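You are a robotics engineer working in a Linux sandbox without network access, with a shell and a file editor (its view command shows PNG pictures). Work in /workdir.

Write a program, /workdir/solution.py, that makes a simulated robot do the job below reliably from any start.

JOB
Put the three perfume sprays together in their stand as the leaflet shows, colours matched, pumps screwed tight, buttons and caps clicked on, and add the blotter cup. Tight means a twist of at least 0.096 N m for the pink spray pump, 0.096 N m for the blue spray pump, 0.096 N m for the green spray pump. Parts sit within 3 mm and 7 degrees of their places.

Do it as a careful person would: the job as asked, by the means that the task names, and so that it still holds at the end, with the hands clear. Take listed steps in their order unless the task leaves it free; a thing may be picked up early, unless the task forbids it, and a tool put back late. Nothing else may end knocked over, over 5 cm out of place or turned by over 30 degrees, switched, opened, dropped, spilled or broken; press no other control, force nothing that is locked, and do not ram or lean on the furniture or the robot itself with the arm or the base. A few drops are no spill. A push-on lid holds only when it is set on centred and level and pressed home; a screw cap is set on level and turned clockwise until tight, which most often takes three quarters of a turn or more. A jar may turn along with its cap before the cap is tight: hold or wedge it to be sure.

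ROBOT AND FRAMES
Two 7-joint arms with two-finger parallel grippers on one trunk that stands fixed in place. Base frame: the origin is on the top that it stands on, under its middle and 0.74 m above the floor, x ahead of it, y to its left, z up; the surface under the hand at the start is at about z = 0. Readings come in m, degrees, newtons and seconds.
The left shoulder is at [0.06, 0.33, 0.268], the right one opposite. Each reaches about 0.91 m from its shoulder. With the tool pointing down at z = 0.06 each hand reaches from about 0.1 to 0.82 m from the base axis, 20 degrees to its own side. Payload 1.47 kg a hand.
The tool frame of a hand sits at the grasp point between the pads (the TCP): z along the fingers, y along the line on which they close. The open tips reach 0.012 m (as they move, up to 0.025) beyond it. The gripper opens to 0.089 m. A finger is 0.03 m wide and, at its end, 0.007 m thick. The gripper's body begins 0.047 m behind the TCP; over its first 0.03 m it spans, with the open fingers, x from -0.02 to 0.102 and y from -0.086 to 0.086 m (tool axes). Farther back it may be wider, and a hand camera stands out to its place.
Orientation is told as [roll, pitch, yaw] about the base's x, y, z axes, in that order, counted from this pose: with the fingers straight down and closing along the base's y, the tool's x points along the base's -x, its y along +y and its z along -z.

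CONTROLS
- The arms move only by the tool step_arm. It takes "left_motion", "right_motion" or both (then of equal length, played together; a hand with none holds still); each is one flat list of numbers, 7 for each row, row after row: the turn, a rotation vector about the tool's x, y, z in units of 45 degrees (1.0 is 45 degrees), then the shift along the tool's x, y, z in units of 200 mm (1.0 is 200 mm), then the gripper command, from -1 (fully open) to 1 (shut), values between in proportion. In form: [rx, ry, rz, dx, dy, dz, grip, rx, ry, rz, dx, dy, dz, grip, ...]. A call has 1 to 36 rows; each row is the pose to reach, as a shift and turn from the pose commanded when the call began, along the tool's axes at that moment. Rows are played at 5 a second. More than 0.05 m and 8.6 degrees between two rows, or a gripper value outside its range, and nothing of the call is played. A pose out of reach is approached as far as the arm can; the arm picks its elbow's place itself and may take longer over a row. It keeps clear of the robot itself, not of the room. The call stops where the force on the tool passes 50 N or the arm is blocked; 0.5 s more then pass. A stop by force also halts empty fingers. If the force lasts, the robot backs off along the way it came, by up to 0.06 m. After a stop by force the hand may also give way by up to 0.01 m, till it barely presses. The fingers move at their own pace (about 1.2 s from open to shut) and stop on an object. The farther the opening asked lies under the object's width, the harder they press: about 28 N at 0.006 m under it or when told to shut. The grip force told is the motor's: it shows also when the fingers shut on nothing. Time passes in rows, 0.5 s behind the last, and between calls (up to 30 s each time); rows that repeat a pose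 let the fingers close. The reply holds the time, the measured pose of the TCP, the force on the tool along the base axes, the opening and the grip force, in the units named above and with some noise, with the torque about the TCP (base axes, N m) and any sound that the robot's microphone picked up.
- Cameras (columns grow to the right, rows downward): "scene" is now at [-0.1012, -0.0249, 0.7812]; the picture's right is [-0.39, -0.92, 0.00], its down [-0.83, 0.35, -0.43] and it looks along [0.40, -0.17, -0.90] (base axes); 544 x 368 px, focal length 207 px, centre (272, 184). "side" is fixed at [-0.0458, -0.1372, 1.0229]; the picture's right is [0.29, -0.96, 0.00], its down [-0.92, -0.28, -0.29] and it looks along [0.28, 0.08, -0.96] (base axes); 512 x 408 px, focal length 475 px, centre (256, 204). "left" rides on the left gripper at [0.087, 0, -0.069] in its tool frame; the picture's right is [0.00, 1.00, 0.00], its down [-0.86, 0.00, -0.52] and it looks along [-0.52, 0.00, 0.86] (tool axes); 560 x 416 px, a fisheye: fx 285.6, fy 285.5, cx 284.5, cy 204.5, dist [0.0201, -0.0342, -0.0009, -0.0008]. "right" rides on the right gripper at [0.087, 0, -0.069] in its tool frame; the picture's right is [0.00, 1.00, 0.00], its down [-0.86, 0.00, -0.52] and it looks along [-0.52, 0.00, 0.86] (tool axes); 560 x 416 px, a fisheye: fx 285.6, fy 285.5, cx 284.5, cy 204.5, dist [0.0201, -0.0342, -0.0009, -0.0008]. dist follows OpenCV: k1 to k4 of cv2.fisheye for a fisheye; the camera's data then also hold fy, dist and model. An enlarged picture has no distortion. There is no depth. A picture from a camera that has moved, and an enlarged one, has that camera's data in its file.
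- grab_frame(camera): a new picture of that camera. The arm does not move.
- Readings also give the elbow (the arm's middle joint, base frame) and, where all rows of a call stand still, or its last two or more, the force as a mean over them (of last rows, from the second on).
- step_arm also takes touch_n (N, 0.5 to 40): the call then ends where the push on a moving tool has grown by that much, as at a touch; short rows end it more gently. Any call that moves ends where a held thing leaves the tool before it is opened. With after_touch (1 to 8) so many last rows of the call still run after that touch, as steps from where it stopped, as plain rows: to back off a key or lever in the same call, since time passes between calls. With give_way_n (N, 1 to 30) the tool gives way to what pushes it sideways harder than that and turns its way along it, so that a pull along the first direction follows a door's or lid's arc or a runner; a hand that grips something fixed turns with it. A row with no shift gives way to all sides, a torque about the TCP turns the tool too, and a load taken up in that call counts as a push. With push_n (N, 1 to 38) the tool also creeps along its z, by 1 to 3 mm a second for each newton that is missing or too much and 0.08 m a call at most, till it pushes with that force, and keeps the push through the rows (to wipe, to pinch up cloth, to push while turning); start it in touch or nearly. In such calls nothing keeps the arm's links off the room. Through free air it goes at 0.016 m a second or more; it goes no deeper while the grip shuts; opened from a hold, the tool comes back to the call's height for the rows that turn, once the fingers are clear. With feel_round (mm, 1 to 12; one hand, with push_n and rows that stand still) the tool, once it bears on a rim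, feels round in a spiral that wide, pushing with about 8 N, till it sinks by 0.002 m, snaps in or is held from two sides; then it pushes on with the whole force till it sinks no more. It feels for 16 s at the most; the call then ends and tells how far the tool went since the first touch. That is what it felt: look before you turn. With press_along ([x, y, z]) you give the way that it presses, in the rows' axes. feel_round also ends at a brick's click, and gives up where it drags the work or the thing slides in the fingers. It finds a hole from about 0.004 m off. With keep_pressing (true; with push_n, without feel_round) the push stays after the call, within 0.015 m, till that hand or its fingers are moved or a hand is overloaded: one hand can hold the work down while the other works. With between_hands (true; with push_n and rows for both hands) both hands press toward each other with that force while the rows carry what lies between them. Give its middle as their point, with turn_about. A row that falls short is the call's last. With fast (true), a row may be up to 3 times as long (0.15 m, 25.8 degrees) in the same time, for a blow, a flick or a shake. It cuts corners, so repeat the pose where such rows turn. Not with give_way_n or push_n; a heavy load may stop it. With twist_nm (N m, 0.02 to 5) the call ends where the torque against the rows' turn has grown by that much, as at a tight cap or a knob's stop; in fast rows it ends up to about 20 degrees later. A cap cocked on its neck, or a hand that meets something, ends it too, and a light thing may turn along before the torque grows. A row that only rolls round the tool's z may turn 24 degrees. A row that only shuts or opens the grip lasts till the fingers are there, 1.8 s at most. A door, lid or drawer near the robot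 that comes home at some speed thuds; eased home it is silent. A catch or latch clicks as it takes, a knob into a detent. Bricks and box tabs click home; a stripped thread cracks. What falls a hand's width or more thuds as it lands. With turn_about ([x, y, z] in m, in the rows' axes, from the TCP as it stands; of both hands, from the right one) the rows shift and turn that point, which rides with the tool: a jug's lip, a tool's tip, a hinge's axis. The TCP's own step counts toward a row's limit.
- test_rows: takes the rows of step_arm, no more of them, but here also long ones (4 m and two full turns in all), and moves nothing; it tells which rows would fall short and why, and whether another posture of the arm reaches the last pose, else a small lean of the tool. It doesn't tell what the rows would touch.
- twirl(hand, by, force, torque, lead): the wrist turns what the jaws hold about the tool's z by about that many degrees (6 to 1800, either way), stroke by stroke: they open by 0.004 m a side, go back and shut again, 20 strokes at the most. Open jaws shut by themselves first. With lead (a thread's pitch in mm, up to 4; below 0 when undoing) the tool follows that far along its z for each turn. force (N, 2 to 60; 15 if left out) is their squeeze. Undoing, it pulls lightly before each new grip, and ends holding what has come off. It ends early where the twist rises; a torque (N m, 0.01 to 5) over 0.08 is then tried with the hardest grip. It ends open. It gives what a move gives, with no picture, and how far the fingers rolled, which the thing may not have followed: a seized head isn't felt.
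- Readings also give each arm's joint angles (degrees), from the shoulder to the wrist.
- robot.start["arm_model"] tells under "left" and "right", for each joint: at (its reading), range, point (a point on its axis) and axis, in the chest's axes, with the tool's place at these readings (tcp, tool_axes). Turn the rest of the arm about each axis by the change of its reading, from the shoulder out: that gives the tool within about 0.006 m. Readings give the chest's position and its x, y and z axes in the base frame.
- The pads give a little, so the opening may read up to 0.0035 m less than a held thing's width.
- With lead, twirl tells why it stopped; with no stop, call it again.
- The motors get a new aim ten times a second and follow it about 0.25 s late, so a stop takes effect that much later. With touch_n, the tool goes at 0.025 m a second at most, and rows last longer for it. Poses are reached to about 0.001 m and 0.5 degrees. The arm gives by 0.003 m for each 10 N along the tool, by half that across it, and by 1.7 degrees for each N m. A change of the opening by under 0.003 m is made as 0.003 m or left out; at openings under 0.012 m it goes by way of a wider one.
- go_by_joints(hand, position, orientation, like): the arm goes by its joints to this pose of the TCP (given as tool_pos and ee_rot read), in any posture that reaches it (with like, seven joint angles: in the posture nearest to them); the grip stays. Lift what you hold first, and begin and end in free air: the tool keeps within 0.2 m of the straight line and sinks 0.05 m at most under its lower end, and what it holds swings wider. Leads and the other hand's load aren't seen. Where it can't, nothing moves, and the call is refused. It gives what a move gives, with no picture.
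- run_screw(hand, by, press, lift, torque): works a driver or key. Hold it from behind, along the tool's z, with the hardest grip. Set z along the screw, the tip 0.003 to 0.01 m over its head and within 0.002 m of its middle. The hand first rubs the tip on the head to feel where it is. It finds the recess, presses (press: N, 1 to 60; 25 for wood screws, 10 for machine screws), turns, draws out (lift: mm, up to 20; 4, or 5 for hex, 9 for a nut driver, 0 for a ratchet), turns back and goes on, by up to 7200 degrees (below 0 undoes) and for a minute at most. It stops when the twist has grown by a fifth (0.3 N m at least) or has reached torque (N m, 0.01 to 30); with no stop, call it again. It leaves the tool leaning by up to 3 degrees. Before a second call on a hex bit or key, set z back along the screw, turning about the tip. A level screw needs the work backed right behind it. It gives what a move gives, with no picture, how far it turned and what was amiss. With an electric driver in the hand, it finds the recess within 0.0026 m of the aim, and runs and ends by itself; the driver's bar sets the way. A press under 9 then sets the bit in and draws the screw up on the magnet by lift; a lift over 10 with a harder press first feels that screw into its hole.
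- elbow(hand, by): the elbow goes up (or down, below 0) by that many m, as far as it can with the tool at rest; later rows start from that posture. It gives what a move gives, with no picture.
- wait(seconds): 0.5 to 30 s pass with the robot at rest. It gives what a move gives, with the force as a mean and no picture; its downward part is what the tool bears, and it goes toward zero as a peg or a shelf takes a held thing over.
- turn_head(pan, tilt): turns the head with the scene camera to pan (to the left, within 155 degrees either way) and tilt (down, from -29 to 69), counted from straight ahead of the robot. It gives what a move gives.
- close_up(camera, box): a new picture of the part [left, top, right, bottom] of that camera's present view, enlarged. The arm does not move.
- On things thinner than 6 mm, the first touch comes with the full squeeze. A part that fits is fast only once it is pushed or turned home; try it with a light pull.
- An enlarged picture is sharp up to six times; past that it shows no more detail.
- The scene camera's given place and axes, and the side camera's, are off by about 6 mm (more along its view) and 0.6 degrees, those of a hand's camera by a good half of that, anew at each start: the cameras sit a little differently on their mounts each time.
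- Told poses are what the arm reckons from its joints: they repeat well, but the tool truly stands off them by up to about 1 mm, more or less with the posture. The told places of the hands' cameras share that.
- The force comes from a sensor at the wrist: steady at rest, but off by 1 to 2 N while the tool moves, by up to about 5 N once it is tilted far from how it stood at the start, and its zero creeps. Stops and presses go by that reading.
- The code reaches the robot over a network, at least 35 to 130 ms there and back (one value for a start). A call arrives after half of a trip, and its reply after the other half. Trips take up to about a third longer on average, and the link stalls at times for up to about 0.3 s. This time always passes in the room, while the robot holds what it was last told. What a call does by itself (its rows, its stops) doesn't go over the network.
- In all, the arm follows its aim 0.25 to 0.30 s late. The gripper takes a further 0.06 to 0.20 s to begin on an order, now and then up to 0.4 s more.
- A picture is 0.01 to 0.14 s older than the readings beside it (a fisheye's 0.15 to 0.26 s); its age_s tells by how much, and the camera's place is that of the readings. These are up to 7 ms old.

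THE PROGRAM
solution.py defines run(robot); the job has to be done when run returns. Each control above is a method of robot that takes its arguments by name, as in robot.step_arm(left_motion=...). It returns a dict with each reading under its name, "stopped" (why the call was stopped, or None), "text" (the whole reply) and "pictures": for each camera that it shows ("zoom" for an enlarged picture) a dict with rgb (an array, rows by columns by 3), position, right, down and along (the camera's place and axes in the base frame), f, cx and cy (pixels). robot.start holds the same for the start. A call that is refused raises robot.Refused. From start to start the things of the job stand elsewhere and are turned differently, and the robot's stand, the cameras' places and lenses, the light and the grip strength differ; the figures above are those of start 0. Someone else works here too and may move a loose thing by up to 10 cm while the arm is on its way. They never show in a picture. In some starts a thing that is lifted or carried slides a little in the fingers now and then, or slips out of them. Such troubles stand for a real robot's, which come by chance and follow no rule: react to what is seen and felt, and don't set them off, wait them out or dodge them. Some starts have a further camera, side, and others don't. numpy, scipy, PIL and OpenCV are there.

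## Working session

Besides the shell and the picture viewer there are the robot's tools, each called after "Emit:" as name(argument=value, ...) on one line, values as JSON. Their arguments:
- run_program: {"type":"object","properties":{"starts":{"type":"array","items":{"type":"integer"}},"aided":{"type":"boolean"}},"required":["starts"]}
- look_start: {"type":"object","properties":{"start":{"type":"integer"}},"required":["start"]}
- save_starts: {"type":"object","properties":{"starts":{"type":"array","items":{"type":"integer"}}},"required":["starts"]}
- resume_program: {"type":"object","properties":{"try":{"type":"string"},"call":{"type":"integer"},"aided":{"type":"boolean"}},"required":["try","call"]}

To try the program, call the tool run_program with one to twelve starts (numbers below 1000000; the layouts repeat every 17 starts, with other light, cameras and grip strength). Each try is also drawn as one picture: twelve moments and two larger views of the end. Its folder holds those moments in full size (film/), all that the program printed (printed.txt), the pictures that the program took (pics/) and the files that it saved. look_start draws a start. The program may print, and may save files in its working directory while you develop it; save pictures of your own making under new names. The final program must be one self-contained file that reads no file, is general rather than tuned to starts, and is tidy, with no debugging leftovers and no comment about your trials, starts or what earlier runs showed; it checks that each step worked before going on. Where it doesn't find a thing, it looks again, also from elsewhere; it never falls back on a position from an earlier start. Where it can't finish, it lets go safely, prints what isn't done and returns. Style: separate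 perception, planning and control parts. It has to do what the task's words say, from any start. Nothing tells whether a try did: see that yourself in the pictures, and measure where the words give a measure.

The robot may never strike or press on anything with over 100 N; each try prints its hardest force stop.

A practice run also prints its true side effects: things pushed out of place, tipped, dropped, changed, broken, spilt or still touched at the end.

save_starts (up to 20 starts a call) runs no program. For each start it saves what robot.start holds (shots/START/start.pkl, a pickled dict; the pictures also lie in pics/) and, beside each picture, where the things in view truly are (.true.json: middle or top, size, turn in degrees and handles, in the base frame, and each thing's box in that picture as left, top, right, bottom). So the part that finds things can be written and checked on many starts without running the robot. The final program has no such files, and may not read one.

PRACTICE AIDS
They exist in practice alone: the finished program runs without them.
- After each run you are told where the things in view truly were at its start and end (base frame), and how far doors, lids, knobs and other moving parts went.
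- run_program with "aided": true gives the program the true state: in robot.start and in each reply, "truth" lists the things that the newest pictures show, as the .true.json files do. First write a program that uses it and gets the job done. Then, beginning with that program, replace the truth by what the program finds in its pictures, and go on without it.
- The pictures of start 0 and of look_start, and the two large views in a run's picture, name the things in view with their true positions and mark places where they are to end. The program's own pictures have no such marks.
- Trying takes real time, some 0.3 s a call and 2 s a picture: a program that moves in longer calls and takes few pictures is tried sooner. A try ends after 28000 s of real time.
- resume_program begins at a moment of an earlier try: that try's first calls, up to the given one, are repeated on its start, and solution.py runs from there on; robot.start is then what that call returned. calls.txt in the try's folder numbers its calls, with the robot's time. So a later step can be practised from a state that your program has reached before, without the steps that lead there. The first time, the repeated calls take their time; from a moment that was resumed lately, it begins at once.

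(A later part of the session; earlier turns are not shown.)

```bash
cd /workdir && cat src/90_job.py
```

```text
# ----------------------------------------------------------------------------
# The job
# ----------------------------------------------------------------------------

class Job:
    TRIES = 30     # steps with one part before it is given up
    PLANS = 30     # plans for one step that the robot may turn down

    def __init__(self, robot):
        self.crew = Crew(robot)
        self.world = self.crew.world
        self.planner = Planner(self.world, {hand: arm.chain for hand, arm in self.crew.arms.items()})
        self.handler = Handler(self.crew)
        self.grip = None         # on the part that was picked last
        self.done = set()

    @property
    def arm(self):
        return self.crew.arms[self.planner.busy_hand]

    def missing(self):
        return [part for part in kit_parts() if part.name not in self.world]

    def take_stock(self):
        self.crew.prepare()
        views = []
        for turned in (0, -12, 12):
            if self.missing() or not self.world.pockets:
                with contextlib.suppress(Blocked):
                    views += self.crew.survey(self.missing(), self.crew.stations(turned), WORK_AREA)
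        if not self.world.pockets:
            raise Missing("the stand with its coloured strips is nowhere to be seen")
        self.crew.map_table(views)

    def vetted(self, make_plan, holds_of):
        """The best plan that the robot says it can follow."""
        for _ in range(self.PLANS):
            plan = make_plan()
            if not plan:
                break
            self.planner.busy_hand = plan.hand
            self.crew.make_way_for(self.arm)
            doubtful = self.crew.first_out_of_reach(self.arm, holds_of(plan))
            if doubtful and self.crew.unwind(self.arm):
                self.arm.grip(0.0)
                doubtful = self.crew.first_out_of_reach(self.arm, holds_of(plan))
            if not doubtful:
                return plan
            self.planner.vetoes[plan.hand].append(doubtful.tool)
        raise Stuck("no safe way to do the next step was found")

    def hover_over(self, part):
        """Go to a part that should sit on its seat. Returns it as seen, and the hold for working on it."""
        hold = self.vetted(lambda: self.planner.visit(part), lambda visit: [visit.hold]).hold
        return self.handler.hover_over(self.arm, part, hold)

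    def confirm(self, part):
        """See that the part sits on its seat: from where the hand is or, failing that, from another side."""
        try:
            self.handler.inspect(self.arm, part)
        except Mislaid:
            self.give_up_hold()
            self.hover_over(part)

    def carry(self, part):
        """Take the part to its seat, or make a move toward that. Returns whether it clicked on."""
        transfer = self.vetted(lambda: self.planner.transfer(part), lambda plan: [plan.pick, plan.place])
        part, self.grip = self.world[transfer.goal.name], transfer.grip
        self.handler.pick(self.arm, part, transfer)
        if not is_on_seat(self.world, transfer.goal):
            self.planner.set_downs[part.name] += 1
            self.handler.set_down(self.arm, transfer.goal, transfer.place)
            return False
        clicked = self.handler.insert(self.arm, transfer.goal, transfer.place)
        self.confirm(self.world[part.name])
        return clicked

    def fasten(self, part):
        """Screw or press on a part that sits on its seat."""
        part, hold = self.hover_over(part)
        felt = (self.handler.screw if part.kind == "pump" else self.handler.press)(self.arm, part, hold)
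        self.confirm(part)
        if not felt:
            raise Trouble(f"the {part.name} was not felt to go home")

    def look_on_seat(self, model):
        """Look for a part on its seat, from two sides if need be."""
        for _ in range(2):
            with contextlib.suppress(Mislaid):
                return self.hover_over(model.at(seat_pose(self.world, model, SEATS[model.kind].loose)))
            self.give_up_hold()

    def look_on_table(self, model, stops, area):
        views = self.crew.survey(self.missing(), stops, area, propped=True)
        if model.name in self.world:
            self.world.clutter = self.world.clutter.cleared_round(self.world[model.name], views, self.world.others())

    def find_again(self, model):
        """Look for a part round where it was last, then everywhere. Its seat comes first if it was last above that."""
        last = self.world.last_seen.get(model.name)
        areas = [(self.crew.stations(near=last.centre), (last.centre - 0.2, last.centre + 0.2))] if last else []
        areas += [(self.crew.stations(turned), WORK_AREA) for turned in (12, -12, 0)]
        on_table = [functools.partial(self.look_on_table, model, *area) for area in areas]
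        on_seat = functools.partial(self.look_on_seat, model)
        searches = on_table[:2] + [self.find_stand_again, on_seat] + on_table[2:]
        if last and np.hypot(*seat_offset(self.world, last)[:2]) < 0.03:
            searches.insert(0, on_seat)
        for search in searches:
            search()
            if model.name in self.world:
                return self.world[model.name]
        raise Missing(f"the {model.name} is nowhere to be seen")

    def find_stand_again(self):
        """Measure the stand afresh, and move along what sits in it."""
        world = self.world
        old, pockets = world["stand"], world.pockets
        seated = [thing for thing in world.others() if thing.kind in SEATS and is_on_seat(world, thing)]
        for thing in seated + [old]:
            world.forget(thing.name)
        world.pockets = {}
        for stops in (self.crew.stations(near=old.centre), self.crew.stations(12)):
            if not world.pockets:
                self.crew.survey([], stops, WORK_AREA)
        if not world.pockets:
            world.pockets = pockets
            world.put(old)
        for part in seated:
            world.put(part.at(world["stand"].pose @ inverse(old.pose) @ part.pose))

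    def give_up_hold(self):
        if self.handler.heading_for:
            self.planner.vetoes[self.arm.hand].append(self.handler.heading_for.tool)

    def free_hand(self):
        """Back out, and set what is still in the fingers down in an open place."""
        arm, held = self.arm, self.crew.held
        if held and arm.grip(0.0) < 0.001:
            lost = held.pop(arm.hand)
            self.world.last_seen[lost.name] = lost.at(arm.pose @ lost.pose)
        if held and self.handler.regripped(arm):
            self.handler.check_hold(arm)
        self.handler.retreat(arm)
        if held:
            part = held[arm.hand].at(arm.pose @ held[arm.hand].pose)
            plan = self.planner.put_down(arm.hand, part, self.grip)
            if not plan:
                self.planner.forgive()
                raise Trouble(f"no place to set the {part.name} down was found")
            self.handler.set_down(arm, *plan)

    def start_afresh(self, model):
        """Forget what the arms could not reach and where the part and its neighbours were, and straighten the arm."""
        self.planner.forgive()
        for part in [model] + (loose_near(self.world, self.world[model.name], 0.08) if model.name in self.world else []):
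            self.world.forget(part.name)
        self.crew.unwind(self.arm)

    def recover(self, trouble, model):
        print(f"Trouble: {trouble}.")
        if isinstance(trouble, (Blocked, Mislaid, Shifted)):
            self.give_up_hold()
        self.handler.heading_for = None
        self.free_hand()
        if isinstance(trouble, Mislaid):
            if trouble.thing.kind == "stand" or trouble.thing.name in self.done:
                self.find_stand_again()
            else:
                self.world.forget(trouble.thing.name)
        if isinstance(trouble, Stuck):
            self.start_afresh(model)

    def advance(self, model):
        """Take the next step with one part. Returns whether the part is fitted."""
        part = self.world[model.name] if model.name in self.world else self.find_again(model)
        if not is_on_seat(self.world, part):
            if not self.carry(part):
                return False
        elif SEATS[part.kind].loose:
            self.fasten(part)
        if seat_offset(self.world, self.world[part.name])[2] > SEATS[part.kind].home + 0.0032:
            raise Mislaid(self.world["stand"], f"the {part.name} is seen to stand too high")
        self.world.put(part.at(seat_pose(self.world, part, SEATS[part.kind].home)))
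        return True

    def fit(self, model):
        """Take step after step with one part, and set right what goes wrong."""
        trouble, dead_ends = None, 0
        for _ in range(self.TRIES):
            try:
                if trouble:
                    self.recover(trouble, model)
                trouble = None
                if self.advance(model):
                    self.done.add(model.name)
                    return
            except Trouble as latest:
                trouble, dead_ends = latest, dead_ends + isinstance(latest, Stuck)
                if isinstance(trouble, Missing) or dead_ends > 2:
                    raise
        raise Stuck(f"the {model.name} could not be fitted in {self.TRIES} steps")

    def do(self):
        self.take_stock()
        for model in kit_parts():
            if model.name not in self.done:
                self.planner.forgive()
                self.fit(model)

    def leave(self):
        """Set down what is still held, and take both hands clear."""
        for _ in range(self.TRIES):
            with contextlib.suppress(Trouble):
                self.free_hand()
                break
            self.give_up_hold()
        for arm in self.crew.arms.values():
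            with contextlib.suppress(Trouble):
                self.crew.park(arm)


def run(robot):
    job = Job(robot)
    try:
        job.do()
    except Trouble as trouble:
        print(f"Stopped: {trouble}.")
    finally:
        job.leave()
        undone = [part.name for part in kit_parts() if part.name not in job.done]
        print("Not done: " + ", ".join(undone) if undone else "All parts are fitted.")
```

```bash
cd /workdir && cat src/25_models.py src/30_view.py src/35_fit.py
```

```text
# ----------------------------------------------------------------------------
# Models of the kit and of the robot (metres)
# ----------------------------------------------------------------------------

COLOURS = ("pink", "blue", "green")
HANDS = ("left", "right")

WORK_AREA = ((-0.08, -0.75), (0.72, 0.85))
TALLEST = 0.29

STAND_TOP = 0.028
POCKET_FLOOR = 0.012
POCKETS = (-0.093, -0.031, 0.031)
CUP_POCKET = 0.093
BOTTLE_SHOULDER, BOTTLE_TOP = 0.052, 0.061
COLLAR_TOP, CROWN_TOP, STEM_TOP, TUBE_END = 0.0124, 0.0206, 0.0286, -0.0343
COLLAR_HOME = 0.0523
THREAD_PITCH = 0.002
BORES = {"button": 0.0021, "cap": 0.009}
FULL_OPENING = 0.089


def both_ways(half):
    return -half, half


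def solids_of(kind, colour=None, seated=False):
    """A thing's solids, its main one first, with z up as it is assembled. seated: as it looks in the stand."""
    sunk = (STAND_TOP - POCKET_FLOOR) * seated
    if kind == "bottle":
        return [Box(both_ways(0.0179), both_ways(0.0119), (sunk, BOTTLE_SHOULDER), colour, 0.0015),
                Cylinder(0.0069, (BOTTLE_SHOULDER, BOTTLE_TOP), colour, 0.0005)]
    if kind == "pump":
        return [Cylinder(0.0121, (0, COLLAR_TOP), colour, 0.0006),
                Cylinder(0.0084, (COLLAR_TOP, CROWN_TOP), f"gold on {colour}" if seated else "gold", 0.0012),
                Cylinder(0.0019, (CROWN_TOP, STEM_TOP), "white", 0.0008),
                Cylinder(0.0015, (TUBE_END, 0.002), "white", 0.0007)]
    if kind == "button":
        return [Cylinder(0.0065, (0, 0.013), colour, 0.0007)]
    if kind == "cap":
        return [Cylinder(0.012, (0, 0.027), colour, 0.0007)]
    if kind == "cup":
        return [Cylinder(0.0168, (sunk, 0.052), "gold", 0.0005), Cylinder(0.0135, (0.052, 0.083))]
    if kind == "stand":
        x, y = both_ways(0.125), both_ways(0.036)
        return [Box(x, y, (STAND_TOP - 1e-5, STAND_TOP), "white"), Box(x, y, (0, STAND_TOP - 0.002))]
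    x, top = both_ways(0.085), both_ways(0.022)
    return [Box(x, top, (0.042, 0.05), "walnut"), Box(x, both_ways(0.03), (0, 0.008), "walnut"),
            Box((0.075, 0.085), top, (0.008, 0.042), "walnut"),
            Box((-0.085, -0.075), top, (0.008, 0.042), "walnut")]


class Thing:
    def __init__(self, kind, colour=None, pose=None, solids=None):
        self.kind, self.colour = kind, colour
        self.name = f"{colour} {kind}" if colour else kind
        self.solids = solids or solids_of(kind, colour)
        self.pose = pose
        self.vertices = np.vstack([solid.vertices for solid in self.solids])
        self.middle = (self.vertices.min(axis=0) + self.vertices.max(axis=0)) / 2
        self.radius = np.linalg.norm(self.vertices - self.middle, axis=1).max()

    def at(self, pose):
        twin = copy.copy(self)
        twin.pose = pose
        return twin

    def as_seated(self):
        return Thing(self.kind, self.colour, self.pose, solids_of(self.kind, self.colour, seated=True))

    @property
    def centre(self):
        return transform(self.pose, self.middle)

    @property
    def axis(self):
        return self.pose[:3, 2]

    @property
    def bottom(self):
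        return transform(self.pose, self.vertices)[:, 2].min()

    def distance(self, points):
        local = transform(inverse(self.pose), points)
        return np.min([solid.distance(local) for solid in self.solids], axis=0)


def kit_parts():
    """The loose parts, in the leaflet's order."""
    return [Thing(kind, colour) for kind in ("bottle", "pump", "button", "cap") for colour in COLOURS] + [Thing("cup")]


def fingertip(opening):
    """How far the fingers reach past the TCP: they ride on a swinging link."""
    return np.sqrt(0.055 ** 2 - (opening / 2 - 0.009) ** 2) - 0.03004


def finger_solids(opening):
    """Per side: plate with pad, rib, and the links behind them, in the tool frame."""
    face, tip = opening / 2, fingertip(opening)
    pieces = [(0.0155, 0.0, 0.007, 0.040, 0.0005), (0.008, 0.007, 0.014, 0.040, 0.0115),
              (0.016, 0.002, 0.020, 0.060, 0.038), (0.010, 0.015, 0.034, 0.075, 0.047),
              (0.010, 0.015, 0.044, 0.105, 0.062)]
    return [Box(both_ways(x), sorted((side * (face + inner), side * (face + outer))), (tip - back, tip - front))
            for x, inner, outer, back, front in pieces for side in (-1, 1)]


GRIPPER_BODY = [
    Box(both_ways(0.024), both_ways(0.053), (-0.085, -0.047)),
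    Box(both_ways(0.033), both_ways(0.052), (-0.120, -0.085)),
    Box(both_ways(0.038), both_ways(0.047), (-0.155, -0.120)),
    Box(both_ways(0.038), (-0.055, 0.038), (-0.190, -0.155)),
    Box((-0.057, -0.030), both_ways(0.019), (-0.127, -0.080)),
    Box((0.073, 0.111), both_ways(0.016), (-0.104, -0.064)),
    Box((0.035, 0.085), both_ways(0.008), (-0.130, -0.088)),
]


def robot_fixtures(shoulders):
    """The camera mast, each arm's base, and its shoulder's bulge as it stands while the arm is parked."""
    mast = [Cylinder(0.05, (0, 0.045)), Box((-0.09, 0.066), both_ways(0.028), (0.045, 0.093)),
            Box((-0.09, 0.025), both_ways(0.028), (0.093, 0.5))]
    fixtures = [Thing("mast", pose=frame(), solids=mast)]
    for hand, shoulder in zip(HANDS, shoulders):
        pose = frame(origin=shoulder * (1, 1, 0))
        bulge = Box((-0.08, 0.03), sorted((0, -0.125 * np.sign(shoulder[1]))), (0.2, 0.35))
        fixtures += [Thing("base", pose=pose, solids=[Cylinder(0.066, (0, 0.16)), Cylinder(0.08, (0.16, 0.33))]),
                     Thing(f"{hand} shoulder", pose=pose, solids=[bulge])]
    return fixtures


def gripper_at(tool, opening):
    return Thing("gripper", pose=tool, solids=finger_solids(opening) + GRIPPER_BODY)


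# ----------------------------------------------------------------------------
# Perception: pictures, colours and outlines
# ----------------------------------------------------------------------------

def ramp(value, low, high):
    return np.clip((value - low) / (high - low), 0, 1)


def camera_pose(picture):
    return frame(nearest_axes(np.column_stack([picture[key] for key in ("right", "down", "along")])),
                 picture["position"])


def log_tones(rgb):
    """Log red/green, log blue/green and log brightness."""
    red, green, blue = np.moveaxis(np.log(rgb.astype(np.float32) + 4), -1, 0)
    return red - green, blue - green, (red + green + blue) / 3


def table_tone(rgb, usual):
    """The tones of the wooden table in a picture. With the camera's usual ones known, it is told apart more sharply."""
    (red, blue, light), spread = (usual, (0.07, 0.09)) if usual else ((0.25, -0.35, np.log(130)), (0.17, 0.2))
    tones = log_tones(rgb[::4, ::4])
    wood = (np.abs(tones[0] - red) < spread[0]) & (np.abs(tones[1] - blue) < spread[1]) & (tones[2] > np.log(55))
    return [float(np.median(tone[wood])) for tone in tones] if wood.mean() > 0.03 else [red, blue, light]


class View:
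    """An undistorted picture with its camera. Colours are judged against the table's."""

    def __init__(self, picture, hand, tool, mount, opening, usual_tone):
        self.rgb = cv2.GaussianBlur(np.ascontiguousarray(picture["rgb"], np.uint8), (0, 0), 0.7)
        self.f = picture["f"]
        self.middle = np.array([picture["cx"], picture["cy"]]) - 0.5
        self.size = np.array(self.rgb.shape[1::-1])
        self.table = table_tone(self.rgb, usual_tone)
        self.hand, self.tool, self.opening = hand, tool, opening
        self.blockers = [gripper_at(tool, opening)]
        self.set_mount(mount)

    def set_mount(self, mount):
        self.camera = self.tool @ mount
        self.to_camera, self.eye = inverse(self.camera), self.camera[:3, 3]

    def project(self, points):
        local = transform(self.to_camera, points)
        return self.middle + self.f * local[..., :2] / np.maximum(local[..., 2:], 1e-3)

    def depth(self, points):
        return transform(self.to_camera, points)[..., 2]

    def shows(self, points, border=2):
        pixels = self.project(points)
        return ((pixels > border) & (pixels < self.size - 1 - border)).all(axis=-1)

    def ray(self, pixel):
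        return unit(self.camera[:3, :3] @ np.append((np.asarray(pixel) - self.middle) / self.f, 1))

    def plane_map(self, plane):
        """Homography from (x, y, 1) in the given frame to the picture."""
        lens = np.array([[self.f, 0, self.middle[0]], [0, self.f, self.middle[1]], [0, 0, 1]])
        return lens @ (self.to_camera @ plane)[:3, [0, 1, 3]]

    def paint_over(self, image, thing, value, margin):
        """Fill the thing's silhouette, grown by a margin in pixels."""
        for solid in thing.solids:
            points = transform(thing.pose, solid.skin(0.008))
            points = points[self.depth(points) > 0.025]
            if len(points) > 2:
                hull = cv2.convexHull(self.project(points).round().astype(np.int32))
                cv2.fillConvexPoly(image, hull, value)
                cv2.polylines(image, [hull], True, value, 2 * margin + 1)

    def unblocked(self):
        """1 where the picture shows the room, 0 where the gripper is in the way."""
        mask = np.ones(self.rgb.shape[:2], np.uint8)
        for blocker in self.blockers:
            self.paint_over(mask, blocker, 0, 5)
        return mask

    def colours(self, pixels):
        flat = np.asarray(pixels, np.float32).reshape(-1, pixels.shape[-2], 2)
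        colours = cv2.remap(self.rgb, flat, None, cv2.INTER_LINEAR, borderMode=cv2.BORDER_REPLICATE)
        return colours.reshape(*pixels.shape[:-1], 3).astype(np.float32)

    def tones(self, pixels=None):
        """The tones at these pixels, or of the whole picture, less the table's."""
        tones = log_tones(self.rgb if pixels is None else self.colours(pixels))
        return [tone - np.float32(level) for tone, level in zip(tones, self.table)]

    def score(self, paint, pixels=None):
        """How much each pixel looks like this paint: 0 for not at all, 1 for fully."""
        return PAINTS[paint](*self.tones(pixels))

    def find_edges(self, pixels, normals, paint, reach):
        """Where the paint ends along each outward normal: offsets (px) and how clear the edge is."""
        step, side = 0.5, 6
        count = int(np.ceil(reach / step))
        along = np.arange(-count - side, count + side + 1) * step
        profile = self.score(paint, pixels[:, None] + along[:, None] * normals[:, None])
        total = np.cumsum(profile, axis=1)
        at = np.arange(side, len(along) - side)
        drop = ((total[:, at - 1] - total[:, at - side]) - (total[:, at + side - 1] - total[:, at])) / (side - 1)
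        best = np.argmax(drop * np.exp(-0.5 * (along[at] / (1.2 * reach)) ** 2), axis=1)
        clarity = drop[np.arange(len(pixels)), best] * ((best > 0) & (best < len(at) - 1))
        offsets = along[at][best]
        window = np.arange(-side, side + 1) * step
        for _ in range(2):
            colours = self.colours(pixels[:, None] + (offsets[:, None] + window)[..., None] * normals[:, None])
            inner, outer = colours[:, :2].mean(axis=1), colours[:, -2:].mean(axis=1)
            contrast = inner - outer
            share = np.einsum("nkc,nc->nk", colours - outer[:, None], contrast)
            share = np.clip(share / np.maximum((contrast ** 2).sum(axis=1), 1)[:, None], 0, 1)
            offsets = offsets + (share.sum(axis=1) - len(window) / 2) * step
        return offsets, clarity


def whiteness(red, blue):
    return 0.83 * blue - 0.55 * red


PAINTS = {
    "pink": lambda r, b, l: ramp(r + b, 0.25, 0.55) * ramp(r, -0.05, 0.1) * ramp(b - r, 0.62, 0.45)
    * ramp(b, -0.02, 0.1) * ramp(l, -1.7, -1.3),
    "blue": lambda r, b, l: ramp(r, 0.18, 0.05) * np.maximum(
        ramp(b - r, 0.65, 1.0) * ramp(b, 0.3, 0.5) * ramp(l, -2.2, -1.8),
        0.38 * ramp(b + 0.5 * r - 0.2 * np.clip(l, -0.8, 0.3), 0.24, 0.34) * ramp(l, -1.4, -1.1)),
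    "green": lambda r, b, l: ramp(np.minimum(-r - 0.05, -r - b), 0.12, 0.42) * ramp(l, -2.2, -1.8),
    "gold": lambda r, b, l: np.maximum(ramp(-b, 0.22, 0.48), 0.35 * ramp(-b, 0.06, 0.2)) * ramp(r, -0.22, -0.08),
    "white": lambda r, b, l: ramp(whiteness(r, b) + 0.3 * np.clip(l, -0.3, 0.5), 0.05, 0.3)
    * ramp(np.hypot(r + 0.16, b - 0.23), 0.4, 0.25) * ramp(l, -1.0, -0.6),
    "table": lambda r, b, l: ramp(np.hypot(r + 0.45 * b, 0.45 * (b - 0.45 * r) - 0.04 * l), 0.11, 0.06)
    * ramp(l, -0.85, -0.6) * ramp(l, 0.55, 0.4),
    "black": lambda r, b, l: ramp(l, -0.65, -1.15),
    "walnut": lambda r, b, l: ramp(r + 0.45 * b - 0.22 * np.clip(l, -0.5, 0.2), 0.04, 0.12)
    * ramp(r + b, 0.45, 0.3) * ramp(b, -0.5, -0.35) * ramp(r, -0.08, -0.02),
}
# Gold mirrors the colour that it stands on, and glares from above: there, the end of that colour tells more.
PAINTS.update({f"gold on {colour}": lambda *tones, colour=colour: 0.8 * PAINTS["gold"](*tones) + 1 - PAINTS[colour](*tones)
               for colour in COLOURS})


def silhouette(view, pose, solid):
    """The solid's outline in the picture: its corners in pixels and in the model's frame."""
    pixels = view.project(transform(pose, solid.vertices))
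    order = cv2.convexHull(pixels.astype(np.float32), returnPoints=False)[:, 0]
    return pixels[order], solid.vertices[order]


def outline_samples(view, pose, solid, count):
    """Model points spread along the solid's outline, with their outward normals in the picture."""
    pixels, corners = silhouette(view, pose, solid)
    sides = np.roll(pixels, -1, axis=0) - pixels
    lengths = np.linalg.norm(sides, axis=1) + 1e-9
    ends = np.cumsum(lengths)
    count = int(np.clip(ends[-1] / 2.5, 8, count))
    at = (np.arange(count) + 0.5) * ends[-1] / count
    k = np.searchsorted(ends, at)
    share = 1 - (ends[k] - at) / lengths[k]
    points = corners[k] + share[:, None] * (np.roll(corners, -1, axis=0)[k] - corners[k])
    normals = unit(sides[k] @ [[0, -1], [1, 0]])
    normals *= np.sign(((pixels[k] - pixels.mean(axis=0)) * normals).sum(axis=1))[:, None]
    return points, normals


# ----------------------------------------------------------------------------
# Perception: fitting models to pictures
# ----------------------------------------------------------------------------

def hidden(view, points, thing, skip=None, paint=None, margin=0.0012):
    """Which points the thing covers in this view, or backs with the same paint."""
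    eye, local = transform(inverse(thing.pose), view.eye), transform(inverse(thing.pose), points)
    lengths = np.linalg.norm(local - eye, axis=1)
    rays = (local - eye) / lengths[:, None]
    covered = np.zeros(len(points), bool)
    for solid in thing.solids:
        nearest = rays @ (solid.centre - eye)
        close = np.linalg.norm(eye + nearest[:, None] * rays - solid.centre, axis=1) < solid.radius + margin
        if solid is skip or not close.any():
            continue
        steps = nearest[close, None] + np.linspace(-1, 1, int(np.clip(solid.radius / 0.0012, 8, 48))) * solid.radius
        if paint is None or solid.paint != paint:
            steps = np.minimum(steps, lengths[close, None] - margin)
        steps = np.maximum(steps, 0.03)
        covered[close] |= solid.distance(eye + steps[..., None] * rays[close, None]).min(axis=1) < margin
    return covered


def visible_outline(view, thing, others):
    """For each painted solid: its paint, and the outline points and normals that the view can show."""
    blockers = [other for other in others + view.blockers if other.name != thing.name]
    for solid in thing.solids:
        if solid.paint is None:
            continue
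        points, normals = outline_samples(view, thing.pose, solid, 160 if solid.radius > 0.05 else 70)
        points = transform(thing.pose, points)
        margin = 0.0006 + 2 * np.linalg.norm(view.eye - thing.centre) / view.f
        keep = view.shows(points, 5) & ~hidden(view, points, thing, solid, solid.paint, margin)
        for other in blockers:
            if keep.any():
                keep[keep] = ~hidden(view, points[keep], other, None, solid.paint, margin)
        if keep.any():
            yield solid.paint, points[keep], normals[keep]


def edge_gaps(view, paint, points, normals, reach):
    """How far (m) the seen edge lies outside each point, how clear it is, and the way that it is measured."""
    depth = view.depth(points)
    scale = depth / view.f
    pixels = view.project(points)
    offsets, clarity = view.find_edges(pixels, normals, paint, np.clip(reach / np.median(scale), 2.5, 70))
    across = np.column_stack([normals, -((pixels - view.middle) * normals).sum(axis=1) / view.f])
    return offsets * scale, clarity, across @ view.camera[:3, :3].T, scale


def contrast(view, paint, points, normals, shifts, width):
    """For each shift of an outline: how much more of the paint lies inside it than outside, summed."""
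    pixels = view.project(points + shifts[:, None])
    across = normals * max(width * view.f / np.median(view.depth(points)), 1.5)
    return (view.score(paint, pixels - across) - view.score(paint, pixels + across)).sum(axis=1)


def slide_to_outline(thing, views, others, reach):
    """The thing shifted over the table, in coarse steps, to where its outline suits the views best."""
    shifts = lattice(reach, 0.003)
    merits = sum(contrast(view, paint, points, normals, shifts, 0.003)
                 for view in views for paint, points, normals in visible_outline(view, thing, others))
    return thing.at(shifted(thing.pose, shifts[np.argmax(merits - np.linalg.norm(shifts, axis=1))]))


def robust_step(slopes, gaps, weights, spreads, leeway, moved=0):
    """The change that best closes the gaps. Gaps far beyond their spreads count for little."""
    step = np.zeros(len(leeway))
    for _ in range(5):
        weighted = slopes.T * weights / (1 + ((gaps - slopes @ step) / spreads) ** 2)
        step = np.linalg.solve(weighted @ slopes + np.diag(leeway ** -2), weighted @ gaps - moved / leeway ** 2)
    return step


def nudged(pose, step, pivot):
    """The pose turned by step[3:] about the pivot and shifted by step[:3]."""
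    return frame(Rotation.from_rotvec(step[3:]).as_matrix(), pivot + step[:3]) @ shifted(pose, -pivot)


class Fit(collections.namedtuple("Fit", "pose agreement samples misfit")):
    def support(self):
        """The agreement, marked down where little of the outline is in view."""
        return self.agreement * ramp(self.samples, 0, 20)


def fit_thing(thing, views, others, shift, spin, reach, axes=np.eye(3)):
    """Move the model till its outline lies on the pictures' edges.

    shift (m) and spin (degrees) tell how far its place may be off, along and about the
    axes. The agreement is the share of the visible outline that has an edge close by;
    the misfit is the outline's mean distance from the edges, counted up to a millimetre.
    """
    leeway = np.concatenate([np.broadcast_to(shift, 3), np.radians(np.broadcast_to(spin, 3))]) + 1e-7
    pose, moved, agreeing = thing.pose, np.zeros(6), []
    for search in [max(reach * 0.55 ** k, 0.0015) for k in range(int(np.log(reach / 0.001) / 0.6) + 3)]:
        pivot = transform(pose, thing.solids[0].centre)
        slopes, gaps, weights, spreads, agreeing = [], [], [], [], []
        for view in views:
            for paint, points, normals in visible_outline(view, thing.at(pose), others):
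                gap, clarity, across, scale = edge_gaps(view, paint, points, normals, search)
                slopes.append(np.hstack([across @ axes, np.cross(points - pivot, across) @ axes]))
                gaps.append(gap)
                weights.append(ramp(clarity, 0.15, 0.5) / (0.0002 + 0.7 * scale) ** 2)
                spreads.append(np.maximum(0.35 * search, 0.7 * scale))
                agreeing.append((clarity > 0.2) * ramp(np.abs(gap) / (0.0003 + (0.8 + 0.002 * view.f) * scale), 1.6, 0.4))
        if not gaps:
            return Fit(pose, 0.0, 0, 0.001)
        step = robust_step(*map(np.concatenate, (slopes, gaps, weights, spreads)), leeway, moved)
        moved += step
        pose = nudged(pose, (step.reshape(2, 3) @ axes.T).ravel(), pivot)
    agreeing = np.concatenate(agreeing)
    return Fit(pose, agreeing.mean(), len(agreeing), np.minimum(np.abs(np.concatenate(gaps)), 0.001).mean())


def fit_slab(slab, views, others, shift):
    return fit_thing(slab, views, others, (shift, shift, 0), (0, 0, np.degrees(shift / 0.1)), 1.2 * shift)


def fit_part(part, views, others, shift, spin, rise=0.0):
    """Fit a part that rests on something level: it may have slid and, unless it is round from above, turned."""
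    turnable = part.kind == "bottle" or abs(part.axis[2]) < 0.9
    return fit_thing(part, views, others, (shift, shift, rise), (0, 0, spin * turnable), 1.2 * shift)


def fit_across(part, view, others, shift, spin=0.0):
    """Fit a part to one view, keeping its distance from the camera."""
    return fit_thing(part, [view], others, (shift, shift, 0), spin, 1.2 * shift, axes_along(part.centre - view.eye))


def fit_in_hand(part, view, others, way, farthest, knocked):
    """The held part's pose: as it was or, if the view shows it plainly, slid along the way. A knock may also have turned it."""
    def slide(pose, direction, reach):
        return fit_thing(part.at(pose), [view], others, (0, 0, reach), 0, reach, axes_along(direction))

    pads, pivot = view.tool[:3, :3], transform(part.pose, part.solids[0].centre)
    still = slide(part.pose, np.cross(pads[:, 1], pivot - view.eye), 0.002)
    if gap_between(still.pose, part.pose)[0] > 0.0009:
        still = fit_thing(part, [view], others, 0, 0, 0.001)
    if still.agreement > 0.85:
        return part.pose
    way = unit(way - pads[:, 1] * (way @ pads[:, 1]))
    starts = [shifted(part.pose, far * way) for far in sorted(np.arange(-0.005, farthest + 0.001, 0.005), key=abs)]
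    slid = max((slide(start, way, 0.003) for start in starts), key=Fit.support)
    options = [(still.support() + 0.15, part.pose), (slid.support(), slid.pose)]
    for angle in (0, 15, -15) if knocked else ():
        guess = part.at(nudged(slid.pose, np.append(np.zeros(3), np.radians(angle) * pads[:, 1]), pivot))
        turned = fit_thing(guess, [view], others, (0.003, 0, 0.003), (0, 8, 0), 0.005, pads)
        options.append((turned.support() - 0.25, turned.pose))
    return max(options, key=lambda option: option[0])[1]


# Straight pieces of a finger's outline: two ends and the outward side, as (x, out from the pad, z from the tip).
FINGER_EDGES = np.array([
    [(0.016, 0.003, -0.00252), (0.016, 0.006, -0.00252), (0, 0, 1)],
    [(0.016, 0.00689, -0.005), (0.016, 0.00689, -0.015), (0, 1, 0)],
    [(0.00787, 0.0139, -0.016), (0.00787, 0.0139, -0.029), (0, 1, 0)],
    [(0.011, -0.0002, -0.00169), (-0.011, -0.0002, -0.00169), (0, -1, 0)],
    [(-0.01405, -0.0002, -0.005), (-0.01405, -0.0002, -0.033), (0, -1, 0)],
])


def finger_outline(view):
    """Points on both fingers' outlines, with their normals in the picture."""
    share = np.linspace(0, 1, 8)[:, None, None]
    start, end, outward = FINGER_EDGES.transpose(1, 0, 2)
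    line = start + share * (end - start) + (0, view.opening / 2, fingertip(view.opening))
    points, ahead, beside = (transform(view.tool, np.vstack([p.reshape(-1, 3), p.reshape(-1, 3) * (1, -1, 1)]))
                             for p in (line, line + 0.1 * (end - start), line + 0.001 * outward))
    pixels = view.project(points)
    normals = unit((view.project(ahead) - pixels) @ [[0, -1], [1, 0]])
    return points, normals * np.sign(((view.project(beside) - pixels) * normals).sum(axis=1))[:, None]


def fit_mount(views, mount):
    """The camera's true place on the gripper, from pictures of its own fingers, and how well they agree."""
    leeway = np.array([0.005] * 3 + [np.radians(0.4)] * 3)
    shifts, merits = lattice(0.015, 0.0015, 3), 0
    for view in views:
        view.set_mount(mount)
        merits = merits + contrast(view, "black", *finger_outline(view), -shifts @ view.tool[:3, :3].T, 0.0012)
    moved = np.append(shifts[np.argmax(merits)], np.zeros(3))
    mount = shifted(mount, moved[:3])
    for search in (0.002, 0.002, 0.001, 0.0007, 0.0005):
        slopes, gaps, clear = [], [], []
        for view in views:
            view.set_mount(mount)
            points, normals = finger_outline(view)
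            gap, clarity, across, _ = edge_gaps(view, "black", points, normals, search)
            slopes.append(-np.hstack([across @ view.tool[:3, :3], np.cross(points - view.eye, across) @ view.tool[:3, :3]]))
            gaps.append(gap)
            clear.append((clarity > 0.3) & view.shows(points, 5))
        slopes, gaps, clear = map(np.concatenate, (slopes, gaps, clear))
        step = robust_step(slopes, gaps, clear / 0.0001 ** 2, 0.25 * search, leeway, moved)
        moved += step
        mount = nudged(mount, step, mount[:3, 3])
    return mount, np.mean(clear & (np.abs(gaps) < 0.00015))


def refine_mount(views, mount, things, others):
    """The mount, turned about the fingertips so that one hand's views of the things agree best."""
    pivot = 0.012 * Z
    slopes, gaps, weights = [], [], []
    for view, (k, thing) in itertools.product(views, enumerate(things)):
        for paint, points, normals in visible_outline(view, thing, others) if view.shows(thing.centre) else []:
            gap, clarity, across, scale = edge_gaps(view, paint, points, normals, 0.003)
            slope = np.zeros((len(points), len(things) + 1, 3))
            slope[:, k] = across
            slope[:, -1] = -np.cross(points - transform(view.tool, pivot), across) @ view.tool[:3, :3]
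            slopes.append(slope.reshape(len(points), -1))
            gaps.append(gap)
            weights.append(ramp(clarity, 0.15, 0.5) / (0.002 + 2 * scale) ** 2)
    if not gaps:
        return mount
    leeway = np.array([0.003, 0.003, 0.0005] * len(things) + [np.radians(0.4)] * 3)
    step = robust_step(*map(np.concatenate, (slopes, gaps, weights)), 0.001, leeway)
    return nudged(mount, np.append(np.zeros(3), step[-3:]), pivot)
```

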